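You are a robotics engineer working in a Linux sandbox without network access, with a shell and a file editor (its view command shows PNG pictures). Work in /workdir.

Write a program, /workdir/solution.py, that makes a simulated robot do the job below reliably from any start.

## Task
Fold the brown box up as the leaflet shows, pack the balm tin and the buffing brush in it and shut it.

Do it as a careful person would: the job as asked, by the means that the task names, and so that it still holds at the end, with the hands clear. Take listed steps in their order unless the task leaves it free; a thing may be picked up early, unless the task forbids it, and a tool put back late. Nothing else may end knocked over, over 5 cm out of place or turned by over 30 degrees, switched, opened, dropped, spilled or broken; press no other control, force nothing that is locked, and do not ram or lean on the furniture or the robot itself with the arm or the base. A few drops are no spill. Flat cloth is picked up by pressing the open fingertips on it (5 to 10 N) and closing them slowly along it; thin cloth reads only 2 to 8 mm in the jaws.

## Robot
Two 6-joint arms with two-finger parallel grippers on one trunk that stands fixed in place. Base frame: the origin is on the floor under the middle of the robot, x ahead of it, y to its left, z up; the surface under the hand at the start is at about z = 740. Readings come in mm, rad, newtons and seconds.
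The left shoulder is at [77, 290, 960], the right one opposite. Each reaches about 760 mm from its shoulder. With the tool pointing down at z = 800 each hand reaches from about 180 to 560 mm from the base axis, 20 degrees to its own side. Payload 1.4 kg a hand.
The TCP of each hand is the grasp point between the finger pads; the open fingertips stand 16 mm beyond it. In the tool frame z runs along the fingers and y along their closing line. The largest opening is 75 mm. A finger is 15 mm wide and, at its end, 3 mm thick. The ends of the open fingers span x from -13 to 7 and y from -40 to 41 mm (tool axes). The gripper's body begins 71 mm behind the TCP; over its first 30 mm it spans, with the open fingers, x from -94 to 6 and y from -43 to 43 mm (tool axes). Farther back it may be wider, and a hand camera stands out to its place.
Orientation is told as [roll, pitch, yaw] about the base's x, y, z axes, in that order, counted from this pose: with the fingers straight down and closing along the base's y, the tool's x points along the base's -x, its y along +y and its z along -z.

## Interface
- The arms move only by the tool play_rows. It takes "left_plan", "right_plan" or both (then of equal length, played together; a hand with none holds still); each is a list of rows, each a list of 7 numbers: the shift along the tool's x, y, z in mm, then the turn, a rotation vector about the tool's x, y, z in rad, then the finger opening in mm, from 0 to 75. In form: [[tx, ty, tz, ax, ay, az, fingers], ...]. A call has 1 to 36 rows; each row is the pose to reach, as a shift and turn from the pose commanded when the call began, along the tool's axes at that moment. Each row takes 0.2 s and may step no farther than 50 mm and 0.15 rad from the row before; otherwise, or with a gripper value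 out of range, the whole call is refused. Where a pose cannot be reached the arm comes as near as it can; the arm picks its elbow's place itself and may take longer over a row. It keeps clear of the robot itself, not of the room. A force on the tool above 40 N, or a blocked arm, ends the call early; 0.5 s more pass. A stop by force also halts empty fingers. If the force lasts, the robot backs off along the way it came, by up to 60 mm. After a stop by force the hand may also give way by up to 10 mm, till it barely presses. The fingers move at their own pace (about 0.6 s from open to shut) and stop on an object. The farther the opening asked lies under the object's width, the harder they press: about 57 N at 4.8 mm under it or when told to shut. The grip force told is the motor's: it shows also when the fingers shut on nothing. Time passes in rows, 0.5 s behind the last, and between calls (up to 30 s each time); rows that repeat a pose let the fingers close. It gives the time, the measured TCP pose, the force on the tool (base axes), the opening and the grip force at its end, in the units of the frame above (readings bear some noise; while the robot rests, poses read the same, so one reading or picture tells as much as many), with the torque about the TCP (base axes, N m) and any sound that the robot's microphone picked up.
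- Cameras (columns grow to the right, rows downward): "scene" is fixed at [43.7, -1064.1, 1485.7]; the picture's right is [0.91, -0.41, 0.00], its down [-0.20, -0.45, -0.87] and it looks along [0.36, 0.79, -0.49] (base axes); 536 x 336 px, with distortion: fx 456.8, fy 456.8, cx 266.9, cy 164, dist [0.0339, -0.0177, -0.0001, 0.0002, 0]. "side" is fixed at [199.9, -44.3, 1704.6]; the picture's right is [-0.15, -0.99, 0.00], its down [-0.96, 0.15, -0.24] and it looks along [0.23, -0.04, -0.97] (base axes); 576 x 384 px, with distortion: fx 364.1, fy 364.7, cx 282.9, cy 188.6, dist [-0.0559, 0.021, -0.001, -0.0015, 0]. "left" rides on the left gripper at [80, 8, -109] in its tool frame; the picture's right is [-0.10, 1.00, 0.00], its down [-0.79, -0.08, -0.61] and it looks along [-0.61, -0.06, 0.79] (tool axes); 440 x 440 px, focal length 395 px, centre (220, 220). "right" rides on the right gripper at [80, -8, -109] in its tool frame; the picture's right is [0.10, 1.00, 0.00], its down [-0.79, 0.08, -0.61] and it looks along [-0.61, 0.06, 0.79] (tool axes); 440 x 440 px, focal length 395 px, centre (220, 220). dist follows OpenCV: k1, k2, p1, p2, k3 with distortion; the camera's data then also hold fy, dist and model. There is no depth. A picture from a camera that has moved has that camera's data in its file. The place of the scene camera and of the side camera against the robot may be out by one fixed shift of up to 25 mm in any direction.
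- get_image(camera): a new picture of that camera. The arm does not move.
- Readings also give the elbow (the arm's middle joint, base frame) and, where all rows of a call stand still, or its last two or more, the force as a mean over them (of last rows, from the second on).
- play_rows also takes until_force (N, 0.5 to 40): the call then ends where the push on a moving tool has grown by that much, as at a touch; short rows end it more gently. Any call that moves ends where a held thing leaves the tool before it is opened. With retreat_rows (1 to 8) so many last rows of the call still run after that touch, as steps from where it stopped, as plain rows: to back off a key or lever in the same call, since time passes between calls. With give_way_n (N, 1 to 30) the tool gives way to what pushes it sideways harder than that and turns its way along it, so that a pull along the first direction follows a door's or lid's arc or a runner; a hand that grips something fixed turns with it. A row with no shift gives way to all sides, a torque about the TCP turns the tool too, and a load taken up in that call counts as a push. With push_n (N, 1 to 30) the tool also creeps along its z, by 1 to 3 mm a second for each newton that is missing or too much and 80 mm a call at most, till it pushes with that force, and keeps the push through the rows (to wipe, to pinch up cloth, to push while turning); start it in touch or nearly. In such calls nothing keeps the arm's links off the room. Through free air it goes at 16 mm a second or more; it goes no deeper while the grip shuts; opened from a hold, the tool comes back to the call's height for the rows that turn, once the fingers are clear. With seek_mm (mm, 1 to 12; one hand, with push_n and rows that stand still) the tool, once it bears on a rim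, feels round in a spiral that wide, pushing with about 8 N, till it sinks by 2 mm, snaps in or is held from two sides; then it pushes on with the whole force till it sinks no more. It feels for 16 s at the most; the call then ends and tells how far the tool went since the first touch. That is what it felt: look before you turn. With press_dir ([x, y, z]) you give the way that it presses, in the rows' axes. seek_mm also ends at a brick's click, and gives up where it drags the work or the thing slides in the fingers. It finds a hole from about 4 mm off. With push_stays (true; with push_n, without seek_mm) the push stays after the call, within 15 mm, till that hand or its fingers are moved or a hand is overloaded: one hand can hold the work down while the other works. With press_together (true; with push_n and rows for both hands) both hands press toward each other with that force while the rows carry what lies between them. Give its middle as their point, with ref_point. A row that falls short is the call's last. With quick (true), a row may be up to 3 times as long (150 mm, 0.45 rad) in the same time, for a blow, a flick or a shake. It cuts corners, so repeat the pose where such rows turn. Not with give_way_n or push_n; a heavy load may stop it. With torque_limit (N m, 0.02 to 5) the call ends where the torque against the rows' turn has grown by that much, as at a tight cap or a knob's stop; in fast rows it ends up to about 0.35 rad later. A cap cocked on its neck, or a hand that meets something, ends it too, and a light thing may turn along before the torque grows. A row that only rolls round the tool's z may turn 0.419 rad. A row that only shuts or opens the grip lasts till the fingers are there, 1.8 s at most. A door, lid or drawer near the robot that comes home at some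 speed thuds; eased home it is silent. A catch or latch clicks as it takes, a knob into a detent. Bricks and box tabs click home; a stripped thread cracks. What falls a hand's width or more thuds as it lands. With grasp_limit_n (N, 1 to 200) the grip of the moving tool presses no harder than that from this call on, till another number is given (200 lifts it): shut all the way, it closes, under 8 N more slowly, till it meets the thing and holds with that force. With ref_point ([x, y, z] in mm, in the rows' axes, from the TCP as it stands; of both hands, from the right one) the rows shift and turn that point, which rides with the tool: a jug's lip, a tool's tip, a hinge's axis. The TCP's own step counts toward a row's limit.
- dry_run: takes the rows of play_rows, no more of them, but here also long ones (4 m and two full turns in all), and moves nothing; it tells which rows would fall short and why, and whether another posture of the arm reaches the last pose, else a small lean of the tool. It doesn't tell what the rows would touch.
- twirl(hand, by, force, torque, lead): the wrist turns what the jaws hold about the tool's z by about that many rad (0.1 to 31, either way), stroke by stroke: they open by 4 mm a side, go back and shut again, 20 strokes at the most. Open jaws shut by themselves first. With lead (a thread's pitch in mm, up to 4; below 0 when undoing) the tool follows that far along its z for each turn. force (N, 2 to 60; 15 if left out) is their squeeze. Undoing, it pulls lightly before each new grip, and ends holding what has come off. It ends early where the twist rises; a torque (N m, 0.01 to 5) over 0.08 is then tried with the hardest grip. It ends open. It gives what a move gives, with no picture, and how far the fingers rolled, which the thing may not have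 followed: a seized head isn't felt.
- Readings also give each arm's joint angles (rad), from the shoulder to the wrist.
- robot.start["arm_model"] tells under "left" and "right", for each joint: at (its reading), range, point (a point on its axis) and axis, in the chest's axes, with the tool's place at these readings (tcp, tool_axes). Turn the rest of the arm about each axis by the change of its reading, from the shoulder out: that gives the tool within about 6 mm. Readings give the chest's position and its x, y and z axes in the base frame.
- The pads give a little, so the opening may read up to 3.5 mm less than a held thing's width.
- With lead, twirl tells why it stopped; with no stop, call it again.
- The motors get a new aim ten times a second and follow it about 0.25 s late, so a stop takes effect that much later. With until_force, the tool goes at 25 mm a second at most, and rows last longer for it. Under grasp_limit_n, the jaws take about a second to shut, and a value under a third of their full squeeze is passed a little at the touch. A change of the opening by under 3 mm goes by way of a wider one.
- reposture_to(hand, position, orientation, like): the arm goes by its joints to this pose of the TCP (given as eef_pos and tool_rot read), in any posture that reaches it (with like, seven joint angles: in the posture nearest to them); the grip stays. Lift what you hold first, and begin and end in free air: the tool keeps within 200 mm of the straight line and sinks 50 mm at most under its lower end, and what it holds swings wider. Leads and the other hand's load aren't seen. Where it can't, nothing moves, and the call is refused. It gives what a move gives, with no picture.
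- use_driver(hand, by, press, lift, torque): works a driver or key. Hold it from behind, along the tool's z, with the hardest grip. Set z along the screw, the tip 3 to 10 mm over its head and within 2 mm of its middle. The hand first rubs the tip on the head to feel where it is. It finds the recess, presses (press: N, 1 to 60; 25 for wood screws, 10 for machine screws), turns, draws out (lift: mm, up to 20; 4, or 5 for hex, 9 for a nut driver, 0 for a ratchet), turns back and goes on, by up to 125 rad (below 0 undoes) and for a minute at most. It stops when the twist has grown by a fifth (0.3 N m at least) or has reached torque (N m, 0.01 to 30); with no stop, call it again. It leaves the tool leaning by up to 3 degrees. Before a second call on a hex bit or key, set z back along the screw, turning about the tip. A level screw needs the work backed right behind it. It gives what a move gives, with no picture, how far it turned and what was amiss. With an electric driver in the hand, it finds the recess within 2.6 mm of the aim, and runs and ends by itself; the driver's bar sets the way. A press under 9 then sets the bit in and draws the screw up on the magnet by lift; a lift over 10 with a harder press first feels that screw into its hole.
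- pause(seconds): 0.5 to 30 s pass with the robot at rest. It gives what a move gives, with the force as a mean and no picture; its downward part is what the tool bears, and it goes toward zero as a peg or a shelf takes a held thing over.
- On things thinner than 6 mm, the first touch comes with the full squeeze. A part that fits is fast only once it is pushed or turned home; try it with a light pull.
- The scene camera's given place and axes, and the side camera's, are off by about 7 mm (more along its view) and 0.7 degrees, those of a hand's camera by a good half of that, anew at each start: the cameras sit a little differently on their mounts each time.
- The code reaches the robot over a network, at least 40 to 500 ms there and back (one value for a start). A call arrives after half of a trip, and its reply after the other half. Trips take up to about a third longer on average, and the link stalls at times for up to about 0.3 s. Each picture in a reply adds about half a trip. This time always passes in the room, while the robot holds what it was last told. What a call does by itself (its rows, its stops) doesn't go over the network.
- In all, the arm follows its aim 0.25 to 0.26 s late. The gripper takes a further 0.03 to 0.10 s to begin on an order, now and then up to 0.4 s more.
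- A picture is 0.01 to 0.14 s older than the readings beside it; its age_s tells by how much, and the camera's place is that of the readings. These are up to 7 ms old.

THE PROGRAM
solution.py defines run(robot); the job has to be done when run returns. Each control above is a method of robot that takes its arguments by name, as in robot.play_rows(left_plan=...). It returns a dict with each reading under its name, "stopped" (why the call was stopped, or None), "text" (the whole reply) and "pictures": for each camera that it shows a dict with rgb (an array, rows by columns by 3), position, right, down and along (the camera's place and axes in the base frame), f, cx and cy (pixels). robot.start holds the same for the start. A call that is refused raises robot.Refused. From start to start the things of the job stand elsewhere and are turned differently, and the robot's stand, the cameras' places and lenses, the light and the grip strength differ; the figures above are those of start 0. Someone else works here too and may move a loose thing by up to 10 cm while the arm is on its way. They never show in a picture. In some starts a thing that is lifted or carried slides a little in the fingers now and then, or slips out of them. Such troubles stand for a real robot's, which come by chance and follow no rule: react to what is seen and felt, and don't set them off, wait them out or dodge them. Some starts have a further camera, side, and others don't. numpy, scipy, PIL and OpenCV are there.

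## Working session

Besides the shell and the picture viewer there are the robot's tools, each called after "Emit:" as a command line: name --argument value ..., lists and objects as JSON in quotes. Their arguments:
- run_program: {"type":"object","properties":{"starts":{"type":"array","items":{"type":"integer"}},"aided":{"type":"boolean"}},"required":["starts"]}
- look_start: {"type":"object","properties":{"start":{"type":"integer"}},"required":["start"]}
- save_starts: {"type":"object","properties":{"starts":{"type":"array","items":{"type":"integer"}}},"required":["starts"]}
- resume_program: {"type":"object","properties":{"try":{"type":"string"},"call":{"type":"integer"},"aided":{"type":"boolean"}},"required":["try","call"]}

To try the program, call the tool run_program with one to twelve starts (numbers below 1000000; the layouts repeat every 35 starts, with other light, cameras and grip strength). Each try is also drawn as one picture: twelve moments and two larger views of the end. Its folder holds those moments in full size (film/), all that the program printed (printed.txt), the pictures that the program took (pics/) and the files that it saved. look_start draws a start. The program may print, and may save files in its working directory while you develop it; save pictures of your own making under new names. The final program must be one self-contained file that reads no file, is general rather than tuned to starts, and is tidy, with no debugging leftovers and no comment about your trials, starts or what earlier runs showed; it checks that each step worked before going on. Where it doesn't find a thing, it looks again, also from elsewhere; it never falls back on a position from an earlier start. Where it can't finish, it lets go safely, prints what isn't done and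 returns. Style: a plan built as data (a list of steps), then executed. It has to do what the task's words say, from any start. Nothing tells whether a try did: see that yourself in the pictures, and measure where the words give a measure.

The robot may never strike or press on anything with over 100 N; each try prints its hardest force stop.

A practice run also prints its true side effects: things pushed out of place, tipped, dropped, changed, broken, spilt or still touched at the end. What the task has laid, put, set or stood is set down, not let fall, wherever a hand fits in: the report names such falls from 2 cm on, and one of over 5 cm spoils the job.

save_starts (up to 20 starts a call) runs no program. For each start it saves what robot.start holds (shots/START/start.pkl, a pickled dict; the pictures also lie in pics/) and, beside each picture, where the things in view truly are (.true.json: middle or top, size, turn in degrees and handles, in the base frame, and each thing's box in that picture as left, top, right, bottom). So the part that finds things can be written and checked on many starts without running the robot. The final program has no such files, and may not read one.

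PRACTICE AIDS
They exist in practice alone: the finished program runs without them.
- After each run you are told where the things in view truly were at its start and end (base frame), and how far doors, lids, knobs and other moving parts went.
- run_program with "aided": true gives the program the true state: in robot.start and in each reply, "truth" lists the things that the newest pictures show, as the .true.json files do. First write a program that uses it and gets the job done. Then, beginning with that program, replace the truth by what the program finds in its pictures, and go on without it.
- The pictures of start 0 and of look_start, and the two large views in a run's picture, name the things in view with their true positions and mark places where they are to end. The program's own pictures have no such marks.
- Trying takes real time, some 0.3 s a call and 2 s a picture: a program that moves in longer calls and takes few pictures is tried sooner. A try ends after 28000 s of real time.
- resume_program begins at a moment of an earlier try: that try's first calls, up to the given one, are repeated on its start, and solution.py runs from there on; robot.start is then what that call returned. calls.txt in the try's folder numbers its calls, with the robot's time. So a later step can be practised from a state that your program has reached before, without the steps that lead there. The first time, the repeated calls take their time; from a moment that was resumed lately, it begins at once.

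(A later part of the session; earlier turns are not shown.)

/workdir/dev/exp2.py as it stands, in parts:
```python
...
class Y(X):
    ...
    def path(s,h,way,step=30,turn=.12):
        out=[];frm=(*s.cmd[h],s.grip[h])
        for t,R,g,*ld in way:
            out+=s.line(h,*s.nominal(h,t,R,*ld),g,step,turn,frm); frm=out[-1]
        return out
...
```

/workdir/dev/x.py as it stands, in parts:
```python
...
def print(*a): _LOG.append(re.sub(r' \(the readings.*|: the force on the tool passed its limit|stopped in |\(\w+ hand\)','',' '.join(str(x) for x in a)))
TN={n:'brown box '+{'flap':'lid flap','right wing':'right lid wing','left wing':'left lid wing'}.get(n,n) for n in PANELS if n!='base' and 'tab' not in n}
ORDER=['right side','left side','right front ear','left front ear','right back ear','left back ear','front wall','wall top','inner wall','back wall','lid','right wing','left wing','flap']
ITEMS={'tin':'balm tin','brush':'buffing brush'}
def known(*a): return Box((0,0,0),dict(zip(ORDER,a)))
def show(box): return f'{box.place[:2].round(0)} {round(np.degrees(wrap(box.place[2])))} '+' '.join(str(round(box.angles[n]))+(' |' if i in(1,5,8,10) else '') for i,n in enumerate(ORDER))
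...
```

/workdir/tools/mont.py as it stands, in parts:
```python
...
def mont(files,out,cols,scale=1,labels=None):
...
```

View /tmp/o.png

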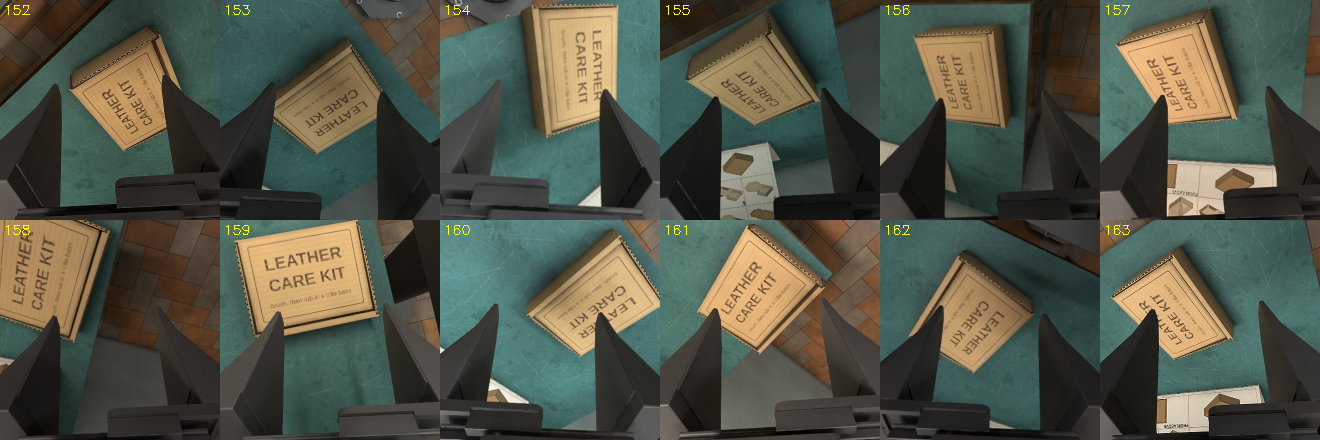

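View /tmp/f.png

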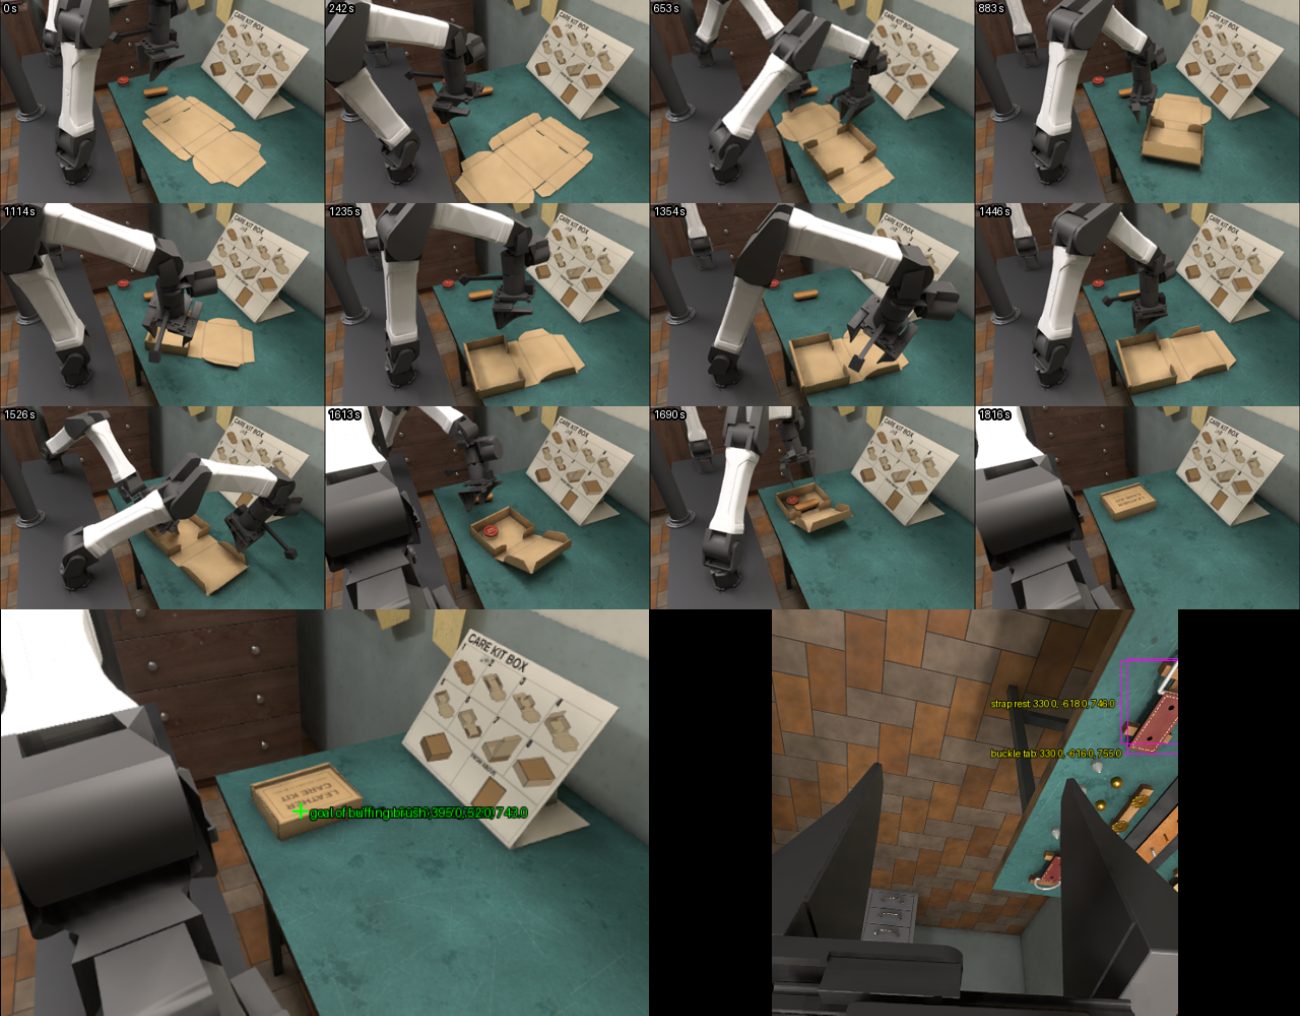

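Emit:
run_program --starts '[164,165,166,167,168,169,170,171,172,173,174,181]'

```text
start 164: the program ran to its end; ended at 1702 s after 685 calls; force stops 0; side effects: none; picture: runs/094_start164/film.png
truly, at the start (base frame, mm): brown box middle [487.0, -137.0, 741.0], turned 158.0 degrees; balm tin middle [466.0, 91.0, 752.0], turned -174.0 degrees; brown box inside top [487.0, -138.0, 743.0], turned 158.0 degrees; buffing brush middle [603.0, 75.0, 754.0], turned -44.0 degrees; brown box right back ear middle [348.0, -179.0, 741.0], turned to 0.0 degrees (shut 90.0, open 0.0); brown box right side middle [383.0, -94.0, 741.0], turned to 0.0 degrees (shut 90.0, open 0.0); brown box back wall middle [452.0, -223.0, 741.0], turned to -0.0 degrees (shut 90.0, open 0.0); brown box right lid wing middle [322.0, -267.0, 741.0], turned to 0.0 degrees (shut 90.0, open 0.0); brown box lid middle [418.0, -304.0, 741.0], turned to -0.0 degrees (shut 90.0, open 0.0); brown box right front ear middle [419.0, -5.0, 741.0], turned to -0.0 degrees (shut 90.0, open 0.0); brown box front wall middle [523.0, -50.0, 741.0], turned to -0.0 degrees (shut 90.0, open 0.0); brown box wall top middle [533.0, -27.0, 741.0], turned to -0.0 degrees (shut 90.0, open 0.0); brown box left back ear middle [557.0, -265.0, 741.0], turned to 0.0 degrees (shut 90.0, open 0.0); brown box lid flap middle [386.0, -382.0, 741.0], turned to 0.0 degrees (shut 90.0, open 0.0); brown box left side middle [592.0, -180.0, 741.0], turned to 0.0 degrees (shut 90.0, open 0.0); brown box inner wall middle [542.0, -5.0, 741.0], turned to 0.0 degrees (shut 90.0, open 0.0)
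truly, at the end (base frame, mm): brown box middle [458.0, 89.0, 741.0], turned -179.0 degrees; balm tin middle [494.0, 113.0, 755.0], turned -140.0 degrees; brown box inside top [458.0, 88.0, 743.0], turned -179.0 degrees; buffing brush middle [413.0, 91.0, 757.0], turned -91.0 degrees
truly, parts that move: brown box right back ear turns from 90 (shut) to 0 (open) degrees: 0 at the start, -24.5 to 156.7 on the way, 89.3 at the end; brown box right side turns from 90 (shut) to 0 (open) degrees: 0 at the start, 0 to 146.5 on the way, 89.7 at the end; brown box back wall turns from 90 (shut) to 0 (open) degrees: -0 at the start, -0.9 to 91.1 on the way, 87.2 at the end; brown box right lid wing turns from 90 (shut) to 0 (open) degrees: 0 at the start, 0 to 153.9 on the way, 90.7 at the end; brown box lid turns from 90 (shut) to 0 (open) degrees: -0 at the start, -4.5 to 95.7 on the way, 95.6 at the end; brown box right front ear turns from 90 (shut) to 0 (open) degrees: -0 at the start, -24 to 148.1 on the way, 89.5 at the end; brown box front wall turns from 90 (shut) to 0 (open) degrees: -0 at the start, -0.3 to 91.3 on the way, 89.3 at the end; brown box wall top turns from 90 (shut) to 0 (open) degrees: -0 at the start, -0 to 97.5 on the way, 88 at the end
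Done: the sides are folded up.
Done: the ears are folded in.
Done: the front wall is rolled over.
Done: the lid's wings are folded up.
Done: the lid's flap is folded up.
Done: the tin and the brush are packed.
Done: the lid is shut.

start 165: the program ran to its end; ended at 1510 s after 635 calls; force stops 0; side effects: none; picture: runs/094_start165/film.png
truly, at the start (base frame, mm): brown box middle [528.0, -194.0, 741.0], turned 143.0 degrees; balm tin middle [396.0, 131.0, 752.0], turned 179.0 degrees; brown box inside top [527.0, -195.0, 743.0], turned 143.0 degrees; buffing brush middle [603.0, 63.0, 754.0], turned -174.0 degrees; brown box right back ear middle [382.0, -199.0, 741.0], turned to 0.0 degrees (shut 90.0, open 0.0); brown box right lid wing middle [334.0, -277.0, 741.0], turned to 0.0 degrees (shut 90.0, open 0.0); brown box right side middle [438.0, -125.0, 741.0], turned to 0.0 degrees (shut 90.0, open 0.0); brown box right front ear middle [496.0, -49.0, 741.0], turned to -0.0 degrees (shut 90.0, open 0.0); brown box back wall middle [471.0, -268.0, 741.0], turned to -0.0 degrees (shut 90.0, open 0.0); brown box lid middle [418.0, -338.0, 741.0], turned to 0.0 degrees (shut 90.0, open 0.0); brown box lid flap middle [367.0, -404.0, 741.0], turned to 0.0 degrees (shut 90.0, open 0.0); brown box front wall middle [584.0, -119.0, 741.0], turned to -0.0 degrees (shut 90.0, open 0.0); brown box wall top middle [600.0, -100.0, 741.0], turned to -0.0 degrees (shut 90.0, open 0.0); brown box inner wall middle [614.0, -80.0, 741.0], turned to 0.0 degrees (shut 90.0, open 0.0); brown box left lid wing middle [498.0, -402.0, 741.0], turned to 0.0 degrees (shut 90.0, open 0.0); brown box left back ear middle [561.0, -336.0, 741.0], turned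 to 0.0 degrees (shut 90.0, open 0.0)
truly, at the end (base frame, mm): brown box middle [405.0, 54.0, 741.0], turned 179.0 degrees; balm tin middle [373.0, 61.0, 755.0], turned -3.0 degrees; brown box inside top [405.0, 52.0, 743.0], turned 179.0 degrees; buffing brush middle [450.0, 52.0, 757.0], turned 88.0 degrees; buckle tab middle [380.0, -616.0, 755.0], turned -90.0 degrees; strap rest middle [380.0, -618.0, 746.0], turned -90.0 degrees
truly, parts that move: brown box right back ear turns from 90 (shut) to 0 (open) degrees: 0 at the start, -26.6 to 151.1 on the way, 89.3 at the end; brown box right lid wing turns from 90 (shut) to 0 (open) degrees: 0 at the start, 0 to 151.4 on the way, 89.4 at the end; brown box right side turns from 90 (shut) to 0 (open) degrees: 0 at the start, 0 to 147.2 on the way, 89.7 at the end; brown box right front ear turns from 90 (shut) to 0 (open) degrees: -0 at the start, -26.1 to 146.7 on the way, 89.7 at the end; brown box back wall turns from 90 (shut) to 0 (open) degrees: -0 at the start, -2.6 to 90.8 on the way, 87.2 at the end; brown box lid turns from 90 (shut) to 0 (open) degrees: 0 at the start, -2.5 to 95.7 on the way, 95.6 at the end; brown box lid flap turns from 90 (shut) to 0 (open) degrees: 0 at the start, 0 to 118.8 on the way, 84 at the end; brown box front wall turns from 90 (shut) to 0 (open) degrees: -0 at the start, -2.3 to 91.7 on the way, 89.4 at the end
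Done: the sides are folded up.
Done: the ears are folded in.
Done: the front wall is rolled over.
Done: the lid's wings are folded up.
Done: the lid's flap is folded up.
Done: the tin and the brush are packed.
Done: the lid is shut.

start 166: the program ran to its end; ended at 723 s after 321 calls; force stops 0; side effects: none; picture: runs/094_start166/film.png
truly, at the start (base frame, mm): brown box middle [507.0, 288.0, 741.0], turned -140.0 degrees; balm tin middle [280.0, 276.0, 752.0], turned -46.0 degrees; brown box inside top [508.0, 287.0, 743.0], turned -140.0 degrees; buffing brush middle [532.0, 524.0, 754.0], turned -172.0 degrees; brown box right side middle [420.0, 216.0, 741.0], turned to 0.0 degrees (shut 90.0, open 0.0); brown box right back ear middle [480.0, 145.0, 741.0], turned to 0.0 degrees (shut 90.0, open 0.0); brown box right front ear middle [359.0, 289.0, 741.0], turned to -0.0 degrees (shut 90.0, open 0.0); brown box right lid wing middle [546.0, 81.0, 741.0], turned to 0.0 degrees (shut 90.0, open 0.0); brown box inner wall middle [416.0, 398.0, 741.0], turned to 0.0 degrees (shut 90.0, open 0.0); brown box back wall middle [567.0, 217.0, 741.0], turned to -0.0 degrees (shut 90.0, open 0.0); brown box wall top middle [431.0, 379.0, 741.0], turned to -0.0 degrees (shut 90.0, open 0.0); brown box lid middle [623.0, 149.0, 741.0], turned to 0.0 degrees (shut 90.0, open 0.0); brown box front wall middle [447.0, 360.0, 741.0], turned to -0.0 degrees (shut 90.0, open 0.0)
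truly, at the end (base frame, mm): brown box middle [557.0, 269.0, 742.0], turned -158.0 degrees; balm tin middle [318.0, 446.0, 752.0], turned -91.0 degrees; brown box inside top [558.0, 267.0, 743.0], turned -158.0 degrees; buffing brush middle [532.0, 524.0, 754.0], turned -172.0 degrees
truly, parts that move: brown box right side turns from 90 (shut) to 0 (open) degrees: 0 at the start, 0 to 147.2 on the way, 77.7 at the end; brown box right back ear turns from 90 (shut) to 0 (open) degrees: 0 at the start, -26.6 to 159.2 on the way, 94.7 at the end; brown box right front ear turns from 90 (shut) to 0 (open) degrees: -0 at the start, -26.1 to 144.6 on the way, 85.6 at the end; brown box right lid wing turns from 90 (shut) to 0 (open) degrees: 0 at the start, 0 to 0.5 on the way, 0.5 at the end; brown box inner wall turns from 90 (shut) to 0 (open) degrees: 0 at the start, 0 to 0 on the way, -0 at the end; brown box back wall turns from 90 (shut) to 0 (open) degrees: -0 at the start, -1.7 to 1 on the way, -1.4 at the end; brown box wall top turns from 90 (shut) to 0 (open) degrees: -0 at the start, -0 to -0 on the way, 0 at the end; brown box lid turns from 90 (shut) to 0 (open) degrees: 0 at the start, -0.2 to 1.8 on the way, 1.1 at the end
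Done: the sides are folded up.
Giving up, as there is no place on the table from which to fold the left back ear. Not done: the ears are folded in; the front wall is rolled over; the lid's wings are folded up; the lid's flap is folded up; the tin and the brush are packed; the lid is shut.

start 167: the program ran to its end; ended at 1450 s after 644 calls; force stops 2, the hardest at 40 N; side effects: none; picture: runs/094_start167/film.png
truly, at the start (base frame, mm): brown box middle [424.0, -321.0, 741.0], turned 10.0 degrees; balm tin middle [308.0, 63.0, 752.0], turned 136.0 degrees; brown box inside top [424.0, -319.0, 743.0], turned 10.0 degrees; buffing brush middle [290.0, -53.0, 754.0], turned 62.0 degrees; brown box left back ear middle [297.0, -248.0, 741.0], turned to 0.0 degrees (shut 90.0, open 0.0); brown box left side middle [313.0, -340.0, 741.0], turned to 0.0 degrees (shut 90.0, open 0.0); brown box left lid wing middle [292.0, -157.0, 741.0], turned to 0.0 degrees (shut 90.0, open 0.0); brown box lid flap middle [380.0, -60.0, 741.0], turned to 0.0 degrees (shut 90.0, open 0.0); brown box back wall middle [409.0, -229.0, 741.0], turned to -0.0 degrees (shut 90.0, open 0.0); brown box left front ear middle [329.0, -434.0, 741.0], turned to -0.0 degrees (shut 90.0, open 0.0); brown box lid middle [394.0, -142.0, 741.0], turned to 0.0 degrees (shut 90.0, open 0.0); brown box front wall middle [440.0, -413.0, 741.0], turned to -0.0 degrees (shut 90.0, open 0.0); brown box wall top middle [444.0, -437.0, 741.0], turned to -0.0 degrees (shut 90.0, open 0.0); brown box inner wall middle [448.0, -461.0, 741.0], turned to 0.0 degrees (shut 90.0, open 0.0); brown box right back ear middle [520.0, -210.0, 741.0], turned to 0.0 degrees (shut 90.0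, open 0.0); brown box right lid wing middle [495.0, -122.0, 741.0], turned to 0.0 degrees (shut 90.0, open 0.0)
truly, at the end (base frame, mm): brown box middle [336.0, -158.0, 741.0], turned -17.0 degrees; balm tin middle [363.0, -189.0, 755.0], turned 85.0 degrees; brown box inside top [337.0, -156.0, 743.0], turned -17.0 degrees; buffing brush middle [342.0, -123.0, 757.0], turned 162.0 degrees; buckle tab middle [330.0, -716.0, 755.0], turned -90.0 degrees; strap rest middle [330.0, -718.0, 746.0], turned -90.0 degrees
truly, parts that move: brown box left back ear turns from 90 (shut) to 0 (open) degrees: 0 at the start, -25.1 to 158.4 on the way, 89.3 at the end; brown box left side turns from 90 (shut) to 0 (open) degrees: 0 at the start, 0 to 146.8 on the way, 89.7 at the end; brown box left lid wing turns from 90 (shut) to 0 (open) degrees: 0 at the start, 0 to 151.2 on the way, 89 at the end; brown box lid flap turns from 90 (shut) to 0 (open) degrees: 0 at the start, 0 to 116.1 on the way, 84 at the end; brown box back wall turns from 90 (shut) to 0 (open) degrees: -0 at the start, -2.4 to 90.7 on the way, 87.2 at the end; brown box left front ear turns from 90 (shut) to 0 (open) degrees: -0 at the start, -24.7 to 146.4 on the way, 89.5 at the end; brown box lid turns from 90 (shut) to 0 (open) degrees: 0 at the start, -1.5 to 95.7 on the way, 95.6 at the end; brown box front wall turns from 90 (shut) to 0 (open) degrees: -0 at the start, -0.6 to 92.2 on the way, 89.4 at the end
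Done: the sides are folded up.
Done: the ears are folded in.
Done: the front wall is rolled over.
While about to lift the left wing off the table: the right arm stopped (stopped in row 1 (right hand): the force on the tool passed its limit at 40 N (the readings are from after the stop); the commanded pose is now the measured one).
While about to lift the left wing off the table: the right arm stopped (stopped in row 1 (right hand): the force on the tool passed its limit at 40 N (the readings are from after the stop); the commanded pose is now the measured one).
Done: the lid's wings are folded up.
Done: the lid's flap is folded up.
Done: the tin and the brush are packed.
Done: the lid is shut.

start 168: the program ran to its end; ended at 1802 s after 753 calls; force stops 0; side effects: none; picture: runs/094_start168/film.png
truly, at the start (base frame, mm): brown box middle [418.0, -280.0, 741.0], turned 171.0 degrees; balm tin middle [530.0, 25.0, 752.0], turned 85.0 degrees; brown box inside top [418.0, -282.0, 743.0], turned 171.0 degrees; buffing brush middle [441.0, 4.0, 754.0], turned -113.0 degrees; brown box right side middle [306.0, -263.0, 741.0], turned to 0.0 degrees (shut 90.0, open 0.0); brown box right front ear middle [321.0, -169.0, 741.0], turned to -0.0 degrees (shut 90.0, open 0.0); brown box right back ear middle [292.0, -355.0, 741.0], turned to 0.0 degrees (shut 90.0, open 0.0); brown box front wall middle [432.0, -188.0, 741.0], turned to -0.0 degrees (shut 90.0, open 0.0); brown box back wall middle [404.0, -372.0, 741.0], turned to -0.0 degrees (shut 90.0, open 0.0); brown box wall top middle [436.0, -163.0, 741.0], turned to -0.0 degrees (shut 90.0, open 0.0); brown box inner wall middle [439.0, -139.0, 741.0], turned to 0.0 degrees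 (shut 90.0, open 0.0); brown box right lid wing middle [288.0, -447.0, 741.0], turned to 0.0 degrees (shut 90.0, open 0.0); brown box lid middle [391.0, -459.0, 741.0], turned to 0.0 degrees (shut 90.0, open 0.0); brown box left side middle [530.0, -297.0, 741.0], turned to 0.0 degrees (shut 90.0, open 0.0); brown box left front ear middle [544.0, -203.0, 741.0], turned to -0.0 degrees (shut 90.0, open 0.0); brown box left back ear middle [516.0, -389.0, 741.0], turned to 0.0 degrees (shut 90.0, open 0.0)
truly, at the end (base frame, mm): brown box middle [399.0, 33.0, 741.0], turned 179.0 degrees; balm tin middle [434.0, 51.0, 755.0], turned -38.0 degrees; brown box inside top [399.0, 32.0, 743.0], turned 179.0 degrees; buffing brush middle [391.0, -2.0, 757.0], turned 178.0 degrees; buckle tab middle [330.0, -766.0, 755.0], turned -90.0 degrees; strap rest middle [330.0, -768.0, 746.0], turned -90.0 degrees
truly, parts that move: brown box right side turns from 90 (shut) to 0 (open) degrees: 0 at the start, 0 to 147.5 on the way, 89.7 at the end; brown box right front ear turns from 90 (shut) to 0 (open) degrees: -0 at the start, -26.9 to 142.6 on the way, 89.5 at the end; brown box right back ear turns from 90 (shut) to 0 (open) degrees: 0 at the start, -27.5 to 149.7 on the way, 89.5 at the end; brown box front wall turns from 90 (shut) to 0 (open) degrees: -0 at the start, -0.4 to 91.1 on the way, 89.4 at the end; brown box back wall turns from 90 (shut) to 0 (open) degrees: -0 at the start, -2.2 to 90.7 on the way, 87.3 at the end; brown box wall top turns from 90 (shut) to 0 (open) degrees: -0 at the start, -0 to 98.1 on the way, 82.2 at the end; brown box inner wall turns from 90 (shut) to 0 (open) degrees: 0 at the start, -0.1 to 109.5 on the way, 96.8 at the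 end; brown box right lid wing turns from 90 (shut) to 0 (open) degrees: 0 at the start, 0 to 153.1 on the way, 90.4 at the end
While about to lift the left side off the table: the finger missed the edge of the left side.
Done: the sides are folded up.
Done: the ears are folded in.
While about to roll the front wall over: the inner wall did not go down.
While about to roll the front wall over: the hands would be in each other's way.
Done: the front wall is rolled over.
Done: the lid's wings are folded up.
Done: the lid's flap is folded up.
While about to pack the brush: the right arm stopped (stopped in row 5 (right hand): the held thing left the tool; the commanded pose is now the measured one).
Done: the tin and the brush are packed.
Done: the lid is shut.

start 169: the program ran to its end; ended at 1638 s after 694 calls; force stops 1, the hardest at 40 N; side effects: none; picture: runs/094_start169/film.png
truly, at the start (base frame, mm): brown box middle [488.0, -268.0, 741.0], turned -7.0 degrees; balm tin middle [440.0, 83.0, 752.0], turned 6.0 degrees; brown box inside top [488.0, -266.0, 743.0], turned -7.0 degrees; buffing brush middle [605.0, 86.0, 754.0], turned -75.0 degrees; brown box left front ear middle [364.0, -348.0, 741.0], turned to -0.0 degrees (shut 90.0, open 0.0); brown box left side middle [375.0, -254.0, 741.0], turned to 0.0 degrees (shut 90.0, open 0.0); brown box front wall middle [476.0, -360.0, 741.0], turned to -0.0 degrees (shut 90.0, open 0.0); brown box wall top middle [473.0, -385.0, 741.0], turned to -0.0 degrees (shut 90.0, open 0.0); brown box inner wall middle [470.0, -409.0, 741.0], turned to 0.0 degrees (shut 90.0, open 0.0); brown box left back ear middle [387.0, -162.0, 741.0], turned to 0.0 degrees (shut 90.0,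 open 0.0); brown box back wall middle [499.0, -175.0, 741.0], turned to -0.0 degrees (shut 90.0, open 0.0); brown box right front ear middle [588.0, -377.0, 741.0], turned to -0.0 degrees (shut 90.0, open 0.0); brown box right side middle [600.0, -282.0, 741.0], turned to 0.0 degrees (shut 90.0, open 0.0); brown box left lid wing middle [408.0, -72.0, 741.0], turned to 0.0 degrees (shut 90.0, open 0.0); brown box lid middle [510.0, -88.0, 741.0], turned to 0.0 degrees (shut 90.0, open 0.0); brown box right back ear middle [611.0, -190.0, 741.0], turned to 0.0 degrees (shut 90.0, open 0.0)
truly, at the end (base frame, mm): brown box middle [457.0, -125.0, 741.0], turned -10.0 degrees; balm tin middle [486.0, -153.0, 755.0], turned -169.0 degrees; brown box inside top [458.0, -123.0, 743.0], turned -10.0 degrees; buffing brush middle [469.0, -92.0, 757.0], turned -9.0 degrees
truly, parts that move: brown box left front ear turns from 90 (shut) to 0 (open) degrees: -0 at the start, -29.9 to 145.4 on the way, 89.5 at the end; brown box left side turns from 90 (shut) to 0 (open) degrees: 0 at the start, 0 to 148.8 on the way, 89.7 at the end; brown box front wall turns from 90 (shut) to 0 (open) degrees: -0 at the start, -2.3 to 92 on the way, 89.4 at the end; brown box wall top turns from 90 (shut) to 0 (open) degrees: -0 at the start, -0 to 84.9 on the way, 82.8 at the end; brown box inner wall turns from 90 (shut) to 0 (open) degrees: 0 at the start, -1 to 122.5 on the way, 96.2 at the end; brown box left back ear turns from 90 (shut) to 0 (open) degrees: 0 at the start, -30.6 to 159.3 on the way, 89.3 at the end; brown box back wall turns from 90 (shut) to 0 (open) degrees: -0 at the start, -1.1 to 90.7 on the way, 87.3 at the end; brown box right front ear turns from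 90 (shut) to 0 (open) degrees: -0 at the start, -27.7 to 146.6 on the way, 89.5 at the end
Done: the sides are folded up.
While about to fold the right back ear: a place is out of the right arm's reach.
Done: the ears are folded in.
Done: the front wall is rolled over.
While about to lift the left wing off the table: the right arm stopped (stopped in row 1 (right hand): the force on the tool passed its limit at 40 N (the readings are from after the stop); the commanded pose is now the measured one).
Done: the lid's wings are folded up.
Done: the lid's flap is folded up.
Done: the tin and the brush are packed.
Done: the lid is shut.

start 170: the program ran to its end; ended at 2297 s after 937 calls; force stops 0; side effects: none; picture: runs/094_start170/film.png
truly, at the start (base frame, mm): brown box middle [374.0, -250.0, 741.0], turned 10.0 degrees; balm tin middle [374.0, 144.0, 752.0], turned 77.0 degrees; brown box inside top [374.0, -248.0, 743.0], turned 10.0 degrees; buffing brush middle [567.0, 47.0, 754.0], turned -37.0 degrees; brown box left side middle [263.0, -270.0, 741.0], turned to 0.0 degrees (shut 90.0, open 0.0); brown box left back ear middle [246.0, -179.0, 741.0], turned to 0.0 degrees (shut 90.0, open 0.0); brown box left front ear middle [280.0, -364.0, 741.0], turned to -0.0 degrees (shut 90.0, open 0.0); brown box front wall middle [391.0, -341.0, 741.0], turned to -0.0 degrees (shut 90.0, open 0.0); brown box back wall middle [357.0, -158.0, 741.0], turned to -0.0 degrees (shut 90.0, open 0.0); brown box wall top middle [395.0, -366.0, 741.0], turned to -0.0 degrees (shut 90.0, open 0.0); brown box inner wall middle [400.0, -390.0, 741.0], turned to 0.0 degrees (shut 90.0, open 0.0); brown box left lid wing middle [239.0,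 -87.0, 741.0], turned to 0.0 degrees (shut 90.0, open 0.0); brown box right side middle [485.0, -229.0, 741.0], turned to 0.0 degrees (shut 90.0, open 0.0); brown box lid middle [341.0, -71.0, 741.0], turned to 0.0 degrees (shut 90.0, open 0.0); brown box right back ear middle [468.0, -138.0, 741.0], turned to 0.0 degrees (shut 90.0, open 0.0); brown box right front ear middle [502.0, -323.0, 741.0], turned to -0.0 degrees (shut 90.0, open 0.0)
truly, at the end (base frame, mm): brown box middle [370.0, -277.0, 741.0], turned -154.0 degrees; balm tin middle [408.0, -269.0, 755.0], turned -4.0 degrees; brown box inside top [371.0, -279.0, 743.0], turned -154.0 degrees; buffing brush middle [626.0, -543.0, 758.0], turned 149.0 degrees; buckle tab middle [280.0, -666.0, 755.0], turned -90.0 degrees; strap rest middle [280.0, -668.0, 746.0], turned -90.0 degrees; brown box right lid wing middle [362.0, -459.0, 813.0], turned to 91.9 degrees (shut 90.0, open 0.0); brown box right side middle [287.0, -317.0, 763.0], turned to 88.7 degrees (shut 90.0, open 0.0); brown box right back ear middle [339.0, -369.0, 763.0], turned to 86.1 degrees (shut 90.0, open 0.0); brown box lid flap middle [466.0, -476.0, 848.0], turned to 66.5 degrees (shut 90.0, open 0.0); brown box lid middle [442.0, -426.0, 798.0], turned to -0.9 degrees (shut 90.0, open 0.0)
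truly, parts that move: brown box left side turns from 90 (shut) to 0 (open) degrees: 0 at the start, 0 to 148 on the way, 88.6 at the end; brown box left back ear turns from 90 (shut) to 0 (open) degrees: 0 at the start, -27.8 to 158.8 on the way, 93.6 at the end; brown box left front ear turns from 90 (shut) to 0 (open) degrees: -0 at the start, -27.8 to 146.4 on the way, 89.5 at the end; brown box front wall turns from 90 (shut) to 0 (open) degrees: -0 at the start, -2.5 to 92.3 on the way, 89.3 at the end; brown box back wall turns from 90 (shut) to 0 (open) degrees: -0 at the start, -1 to 63.6 on the way, 31.4 at the end; brown box wall top turns from 90 (shut) to 0 (open) degrees: -0 at the start, -0.6 to 83.2 on the way, 82.4 at the end; brown box inner wall turns from 90 (shut) to 0 (open) degrees: 0 at the start, 0 to 122.5 on the way, 96.6 at the end; brown box left lid wing turns from 90 (shut) to 0 (open) degrees: 0 at the start, 0 to 152.2 on the way, 90.3 at the end
Done: the sides are folded up.
Done: the ears are folded in.
Done: the front wall is rolled over.
Done: the lid's wings are folded up.
Done: the lid's flap is folded up.
While about to pack the tin: the fingers missed the tin.
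While about to pack the brush: the brush is not where it was.
While about to pack the brush: the brush is not where it was.
While about to pack the brush: the brush is not where it was.
While about to pack the brush: the brush is not where it was.
While about to pack the brush: the brush is not where it was.
While about to pack the brush: the brush is not where it was.
While about to pack the brush: the brush is not where it was.
While about to pack the brush: the brush is not where it was.
While about to pack the brush: the brush is not where it was.
Giving up, as it did not manage to pack the brush. Not done: the tin and the brush are packed; the lid is shut.

start 171: the program ran to its end; ended at 1691 s after 726 calls; force stops 0; side effects: none; picture: runs/094_start171/film.png
truly, at the start (base frame, mm): brown box middle [422.0, -185.0, 741.0], turned -177.0 degrees; balm tin middle [359.0, 41.0, 752.0], turned -15.0 degrees; brown box inside top [422.0, -187.0, 743.0], turned -177.0 degrees; buffing brush middle [312.0, 149.0, 754.0], turned -13.0 degrees; brown box right side middle [309.0, -192.0, 741.0], turned to 0.0 degrees (shut 90.0, open 0.0); brown box right back ear middle [314.0, -285.0, 741.0], turned to 0.0 degrees (shut 90.0, open 0.0); brown box right front ear middle [303.0, -97.0, 741.0], turned to -0.0 degrees (shut 90.0, open 0.0); brown box back wall middle [427.0, -279.0, 741.0], turned to -0.0 degrees (shut 90.0, open 0.0); brown box front wall middle [416.0, -92.0, 741.0], turned to -0.0 degrees (shut 90.0, open 0.0); brown box wall top middle [415.0, -68.0, 741.0], turned to -0.0 degrees (shut 90.0, open 0.0); brown box inner wall middle [413.0, -43.0, 741.0], turned to 0.0 degrees (shut 90.0, open 0.0); brown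 box right lid wing middle [330.0, -375.0, 741.0], turned to 0.0 degrees (shut 90.0, open 0.0); brown box left side middle [535.0, -179.0, 741.0], turned to 0.0 degrees (shut 90.0, open 0.0); brown box lid middle [432.0, -366.0, 741.0], turned to 0.0 degrees (shut 90.0, open 0.0); brown box left back ear middle [540.0, -271.0, 741.0], turned to 0.0 degrees (shut 90.0, open 0.0); brown box left front ear middle [529.0, -84.0, 741.0], turned to -0.0 degrees (shut 90.0, open 0.0)
truly, at the end (base frame, mm): brown box middle [402.0, -18.0, 741.0], turned 2.0 degrees; balm tin middle [367.0, -31.0, 755.0], turned -72.0 degrees; brown box inside top [402.0, -16.0, 743.0], turned 2.0 degrees; buffing brush middle [442.0, -19.0, 757.0], turned -73.0 degrees; buckle tab middle [330.0, -666.0, 755.0], turned -90.0 degrees; strap rest middle [330.0, -668.0, 746.0], turned -90.0 degrees
truly, parts that move: brown box right side turns from 90 (shut) to 0 (open) degrees: 0 at the start, 0 to 146.9 on the way, 89.7 at the end; brown box right back ear turns from 90 (shut) to 0 (open) degrees: 0 at the start, -25.7 to 147.2 on the way, 92.3 at the end; brown box right front ear turns from 90 (shut) to 0 (open) degrees: -0 at the start, -25.2 to 143.2 on the way, 89.5 at the end; brown box back wall turns from 90 (shut) to 0 (open) degrees: -0 at the start, -1.8 to 90.7 on the way, 87.2 at the end; brown box front wall turns from 90 (shut) to 0 (open) degrees: -0 at the start, -0.3 to 90.8 on the way, 89.3 at the end; brown box wall top turns from 90 (shut) to 0 (open) degrees: -0 at the start, -0 to 98 on the way, 85.2 at the end; brown box inner wall turns from 90 (shut) to 0 (open) degrees: 0 at the start, 0 to 110 on the way, 93.8 at the end; brown box right lid wing turns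 from 90 (shut) to 0 (open) degrees: 0 at the start, 0 to 151.9 on the way, 89.3 at the end
Done: the sides are folded up.
Done: the ears are folded in.
Done: the front wall is rolled over.
Done: the lid's wings are folded up.
Done: the lid's flap is folded up.
While about to pack the tin: the fingers missed the tin.
Done: the tin and the brush are packed.
Done: the lid is shut.

start 172: the program ran to its end; ended at 1604 s after 702 calls; force stops 0; side effects: none; picture: runs/094_start172/film.png
truly, at the start (base frame, mm): brown box middle [326.0, -186.0, 741.0], turned -161.0 degrees; balm tin middle [402.0, 74.0, 752.0], turned 168.0 degrees; brown box inside top [327.0, -188.0, 743.0], turned -161.0 degrees; buffing brush middle [574.0, -15.0, 754.0], turned 177.0 degrees; brown box back wall middle [356.0, -274.0, 741.0], turned to -0.0 degrees (shut 90.0, open 0.0); brown box right side middle [219.0, -222.0, 741.0], turned to 0.0 degrees (shut 90.0, open 0.0); brown box left side middle [433.0, -150.0, 741.0], turned to 0.0 degrees (shut 90.0, open 0.0); brown box right back ear middle [249.0, -310.0, 741.0], turned to 0.0 degrees (shut 90.0, open 0.0); brown box front wall middle [296.0, -98.0, 741.0], turned to -0.0 degrees (shut 90.0, open 0.0); brown box left back ear middle [463.0, -238.0, 741.0], turned to 0.0 degrees (shut 90.0, open 0.0); brown box lid middle [384.0, -358.0, 741.0], turned to -0.0 degrees (shut 90.0, open 0.0); brown box wall top middle [288.0, -74.0, 741.0], turned to -0.0 degrees (shut 90.0, open 0.0); brown box right front ear middle [189.0, -132.0, 741.0], turned to -0.0 degrees (shut 90.0, open 0.0); brown box left front ear middle [403.0, -59.0, 741.0], turned to -0.0 degrees (shut 90.0, open 0.0); brown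 box inner wall middle [281.0, -51.0, 741.0], turned to 0.0 degrees (shut 90.0, open 0.0); brown box right lid wing middle [287.0, -393.0, 741.0], turned to 0.0 degrees (shut 90.0, open 0.0)
truly, at the end (base frame, mm): brown box middle [360.0, -112.0, 741.0], turned -17.0 degrees; balm tin middle [315.0, -122.0, 755.0], turned 104.0 degrees; brown box inside top [360.0, -110.0, 743.0], turned -17.0 degrees; buffing brush middle [366.0, -78.0, 757.0], turned -18.0 degrees; buckle tab middle [280.0, -716.0, 755.0], turned -90.0 degrees; strap rest middle [280.0, -718.0, 746.0], turned -90.0 degrees
truly, parts that move: brown box back wall turns from 90 (shut) to 0 (open) degrees: -0 at the start, -1.2 to 90.7 on the way, 87.2 at the end; brown box right side turns from 90 (shut) to 0 (open) degrees: 0 at the start, 0 to 146.9 on the way, 89.7 at the end; brown box left side turns from 90 (shut) to 0 (open) degrees: 0 at the start, 0 to 148.2 on the way, 89.7 at the end; brown box right back ear turns from 90 (shut) to 0 (open) degrees: 0 at the start, -25.4 to 158.1 on the way, 93.6 at the end; brown box front wall turns from 90 (shut) to 0 (open) degrees: -0 at the start, -0.2 to 90.8 on the way, 89.3 at the end; brown box left back ear turns from 90 (shut) to 0 (open) degrees: 0 at the start, -28 to 153.9 on the way, 89.3 at the end; brown box lid turns from 90 (shut) to 0 (open) degrees: -0 at the start, -1.5 to 95.7 on the way, 95.6 at the end; brown box wall top turns from 90 (shut) to 0 (open) degrees: -0 at the start, -0 to 98.2 on the way, 87.6 at the end
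Done: the sides are folded up.
Done: the ears are folded in.
Done: the front wall is rolled over.
Done: the lid's wings are folded up.
Done: the lid's flap is folded up.
Done: the tin and the brush are packed.
Done: the lid is shut.

start 173: the program ran to its end; ended at 1513 s after 659 calls; force stops 0; side effects: none; picture: runs/094_start173/film.png
truly, at the start (base frame, mm): brown box middle [410.0, -238.0, 741.0], turned -171.0 degrees; balm tin middle [324.0, 51.0, 752.0], turned -40.0 degrees; brown box inside top [410.0, -240.0, 743.0], turned -171.0 degrees; buffing brush middle [578.0, -16.0, 754.0], turned -168.0 degrees; brown box right side middle [298.0, -255.0, 741.0], turned to 0.0 degrees (shut 90.0, open 0.0); brown box right back ear middle [313.0, -347.0, 741.0], turned to 0.0 degrees (shut 90.0, open 0.0); brown box right front ear middle [284.0, -161.0, 741.0], turned to -0.0 degrees (shut 90.0, open 0.0); brown box back wall middle [424.0, -330.0, 741.0], turned to -0.0 degrees (shut 90.0, open 0.0); brown box front wall middle [396.0, -146.0, 741.0], turned to -0.0 degrees (shut 90.0, open 0.0); brown box wall top middle [392.0, -121.0, 741.0], turned to -0.0 degrees (shut 90.0, open 0.0); brown box right lid wing middle [336.0, -436.0, 741.0], turned to 0.0 degrees (shut 90.0, open 0.0); brown box inner wall middle [388.0, -97.0, 741.0], turned to 0.0 degrees (shut 90.0, open 0.0); brown box lid middle [438.0, -417.0, 741.0], turned to 0.0 degrees (shut 90.0, open 0.0); brown box left side middle [522.0, -221.0, 741.0], turned to 0.0 degrees (shut 90.0, open 0.0); brown box left back ear middle [536.0, -312.0, 741.0], turned to 0.0 degrees (shut 90.0, open 0.0); brown box left front ear middle [507.0, -127.0, 741.0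], turned to -0.0 degrees (shut 90.0, open 0.0)
truly, at the end (base frame, mm): brown box middle [367.0, 31.0, 741.0], turned 170.0 degrees; balm tin middle [337.0, 61.0, 755.0], turned -138.0 degrees; brown box inside top [366.0, 30.0, 743.0], turned 170.0 degrees; buffing brush middle [362.0, -2.0, 757.0], turned 173.0 degrees
truly, parts that move: brown box right side turns from 90 (shut) to 0 (open) degrees: 0 at the start, 0 to 147.6 on the way, 89.7 at the end; brown box right back ear turns from 90 (shut) to 0 (open) degrees: 0 at the start, -27.8 to 157.9 on the way, 89.5 at the end; brown box right front ear turns from 90 (shut) to 0 (open) degrees: -0 at the start, -27.5 to 146.2 on the way, 89.5 at the end; brown box back wall turns from 90 (shut) to 0 (open) degrees: -0 at the start, -0.6 to 90.7 on the way, 87.3 at the end; brown box front wall turns from 90 (shut) to 0 (open) degrees: -0 at the start, -0.3 to 90.9 on the way, 89.3 at the end; brown box wall top turns from 90 (shut) to 0 (open) degrees: -0 at the start, -0 to 98.5 on the way, 88.2 at the end; brown box right lid wing turns from 90 (shut) to 0 (open) degrees: 0 at the start, 0 to 155.5 on the way, 92.2 at the end; brown box inner wall turns from 90 (shut) to 0 (open) degrees: 0 at the start, 0 to 110.5 on the way, 90.8 at the end
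Done: the sides are folded up.
Done: the ears are folded in.
Done: the front wall is rolled over.
Done: the lid's wings are folded up.
Done: the lid's flap is folded up.
Done: the tin and the brush are packed.
Done: the lid is shut.

start 174: the program ran to its end; ended at 1518 s after 664 calls; force stops 1, the hardest at 40 N; side effects: none; picture: runs/094_start174/film.png
truly, at the start (base frame, mm): brown box middle [495.0, -292.0, 741.0], turned -27.0 degrees; balm tin middle [361.0, -4.0, 752.0], turned 131.0 degrees; brown box inside top [496.0, -291.0, 743.0], turned -27.0 degrees; buffing brush middle [494.0, 59.0, 754.0], turned 85.0 degrees; brown box left front ear middle [351.0, -327.0, 741.0], turned to -0.0 degrees (shut 90.0, open 0.0); brown box left side middle [394.0, -242.0, 741.0], turned to 0.0 degrees (shut 90.0, open 0.0); brown box front wall middle [453.0, -376.0, 741.0], turned to -0.0 degrees (shut 90.0, open 0.0); brown box wall top middle [442.0, -398.0, 741.0], turned to -0.0 degrees (shut 90.0, open 0.0); brown box inner wall middle [431.0, -420.0, 741.0], turned to 0.0 degrees (shut 90.0, open 0.0); brown box left back ear middle [436.0, -159.0, 741.0], turned to 0.0 degrees (shut 90.0, open 0.0); brown box back wall middle [537.0, -209.0, 741.0], turned to -0.0 degrees (shut 90.0, open 0.0); brown box left lid wing middle [486.0, -82.0, 741.0], turned to 0.0 degrees (shut 90.0, open 0.0); brown box right front ear middle [553.0, -428.0, 741.0], turned to -0.0 degrees (shut 90.0, open 0.0); brown box right side middle [596.0, -343.0, 741.0], turned to 0.0 degrees (shut 90.0, open 0.0); brown box lid middle [577.0, -131.0, 741.0], turned to 0.0 degrees (shut 90.0, open 0.0)
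truly, at the end (base frame, mm): brown box middle [403.0, 49.0, 741.0], turned 179.0 degrees; balm tin middle [367.0, 76.0, 755.0], turned 10.0 degrees; brown box inside top [402.0, 47.0, 743.0], turned 179.0 degrees; buffing brush middle [402.0, 16.0, 757.0], turned -1.0 degrees
truly, parts that move: brown box left front ear turns from 90 (shut) to 0 (open) degrees: -0 at the start, -26.8 to 145.6 on the way, 89.5 at the end; brown box left side turns from 90 (shut) to 0 (open) degrees: 0 at the start, 0 to 147.4 on the way, 89.7 at the end; brown box front wall turns from 90 (shut) to 0 (open) degrees: -0 at the start, -0.4 to 91.5 on the way, 89.4 at the end; brown box wall top turns from 90 (shut) to 0 (open) degrees: -0 at the start, -0.6 to 81.9 on the way, 79.7 at the end; brown box inner wall turns from 90 (shut) to 0 (open) degrees: 0 at the start, -0.1 to 123.1 on the way, 99.2 at the end; brown box left back ear turns from 90 (shut) to 0 (open) degrees: 0 at the start, -27.3 to 158.3 on the way, 89.7 at the end; brown box back wall turns from 90 (shut) to 0 (open) degrees: -0 at the start, -3 to 90.7 on the way, 87.3 at the end; brown box left lid wing turns from 90 (shut) to 0 (open) degrees: 0 at the start, 0 to 151.4 on the way, 89.6 at the end
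Done: the sides are folded up.
Done: the ears are folded in.
Done: the front wall is rolled over.
While about to lift the right wing off the table: an item has moved.
While about to lift the right wing off the table: the right arm stopped (stopped in row 16 (right hand): the force on the tool passed its limit at 40 N (the readings are from after the stop); the commanded pose is now the measured one).
Done: the lid's wings are folded up.
Done: the lid's flap is folded up.
Done: the tin and the brush are packed.
Done: the lid is shut.

start 181: the program ran to its end; ended at 1643 s after 707 calls; force stops 0; side effects: none; picture: runs/094_start181/film.png
truly, at the start (base frame, mm): brown box middle [479.0, -288.0, 741.0], turned -173.0 degrees; balm tin middle [361.0, -30.0, 752.0], turned 99.0 degrees; brown box inside top [479.0, -290.0, 743.0], turned -173.0 degrees; buffing brush middle [479.0, -36.0, 754.0], turned 34.0 degrees; brown box right side middle [366.0, -302.0, 741.0], turned to 0.0 degrees (shut 90.0, open 0.0); brown box right back ear middle [378.0, -394.0, 741.0], turned to 0.0 degrees (shut 90.0, open 0.0); brown box right front ear middle [355.0, -207.0, 741.0], turned to -0.0 degrees (shut 90.0, open 0.0); brown box right lid wing middle [399.0, -483.0, 741.0], turned to 0.0 degrees (shut 90.0, open 0.0); brown box back wall middle [490.0, -381.0, 741.0], turned to -0.0 degrees (shut 90.0, open 0.0); brown box front wall middle [467.0, -196.0, 741.0], turned to -0.0 degrees (shut 90.0, open 0.0); brown box wall top middle [464.0, -171.0, 741.0], turned to -0.0 degrees (shut 90.0, open 0.0); brown box lid middle [501.0, -468.0, 741.0], turned to 0.0 degrees (shut 90.0, open 0.0); brown box inner wall middle [461.0, -147.0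, 741.0], turned to 0.0 degrees (shut 90.0, open 0.0); brown box left side middle [591.0, -274.0, 741.0], turned to 0.0 degrees (shut 90.0, open 0.0); brown box left back ear middle [602.0, -366.0, 741.0], turned to 0.0 degrees (shut 90.0, open 0.0); brown box lid flap middle [511.0, -551.0, 741.0], turned to 0.0 degrees (shut 90.0, open 0.0)
truly, at the end (base frame, mm): brown box middle [394.0, -185.0, 741.0], turned -7.0 degrees; balm tin middle [360.0, -178.0, 755.0], turned 121.0 degrees; brown box inside top [394.0, -183.0, 743.0], turned -7.0 degrees; buffing brush middle [437.0, -179.0, 757.0], turned 83.0 degrees
truly, parts that move: brown box right side turns from 90 (shut) to 0 (open) degrees: 0 at the start, 0 to 146.9 on the way, 89.7 at the end; brown box right back ear turns from 90 (shut) to 0 (open) degrees: 0 at the start, -25.9 to 150.1 on the way, 89.3 at the end; brown box right front ear turns from 90 (shut) to 0 (open) degrees: -0 at the start, -25.4 to 143.5 on the way, 89.5 at the end; brown box right lid wing turns from 90 (shut) to 0 (open) degrees: 0 at the start, 0 to 152.5 on the way, 89.9 at the end; brown box back wall turns from 90 (shut) to 0 (open) degrees: -0 at the start, -2 to 90.7 on the way, 87.2 at the end; brown box front wall turns from 90 (shut) to 0 (open) degrees: -0 at the start, -0.7 to 90.8 on the way, 89.3 at the end; brown box wall top turns from 90 (shut) to 0 (open) degrees: -0 at the start, -0 to 94.4 on the way, 86 at the end; brown box lid turns from 90 (shut) to 0 (open) degrees: 0 at the start, -1 to 95.7 on the way, 95.6 at the end
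Done: the sides are folded up.
Done: the ears are folded in.
Done: the front wall is rolled over.
Done: the lid's wings are folded up.
Done: the lid's flap is folded up.
While about to pack the tin: the right arm stopped (stopped in row 9 (right hand): the held thing left the tool; the commanded pose is now the measured one).
Done: the tin and the brush are packed.
Done: the lid is shut.
```

```bash
cd /workdir && python3 - <<'E'
import sys,glob,cv2
sys.path.insert(0,'tools'); from mont import mont
def pics(d): return sorted(glob.glob(d+'/pics/*.png'),key=lambda f:int(f.split('/')[-1].split('_')[0]))
f=[x for x in pics('runs/094_start170') if 'scene' not in x]; print(len(f),[x.split('/')[-1] for x in f[-12:]])
g=[x for x in pics('runs/094_start166') if 'scene' not in x]
im=cv2.imread('runs/094_start166/film.png')
mont(f[-10:-2],'/tmp/o.png',4,.62)
cv2.imwrite('/tmp/f.png',cv2.resize(im,None,fx=.85,fy=.85,interpolation=cv2.INTER_AREA))
E
tail -12 runs/094_start166/calls.txt | cut -c1-160
```

```text
170 ['932_right.png', '934_right.png', '937_right.png', '941_right.png', '944_right.png', '946_right.png', '949_right.png', '959_right.png', '962_right.png', '966_right.png', '969_right.png', '971_right.png']
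310 698.7 s play_rows
311 700.3 s play_rows
312 702.1 s play_rows
313 703.3 s play_rows
314 704.3 s play_rows
315 706.7 s play_rows
316 708.1 s play_rows
317 709.9 s play_rows
318 712.4 s play_rows
319 712.5 s get_image
320 712.7 s get_image
321 722.5 s play_rows
```

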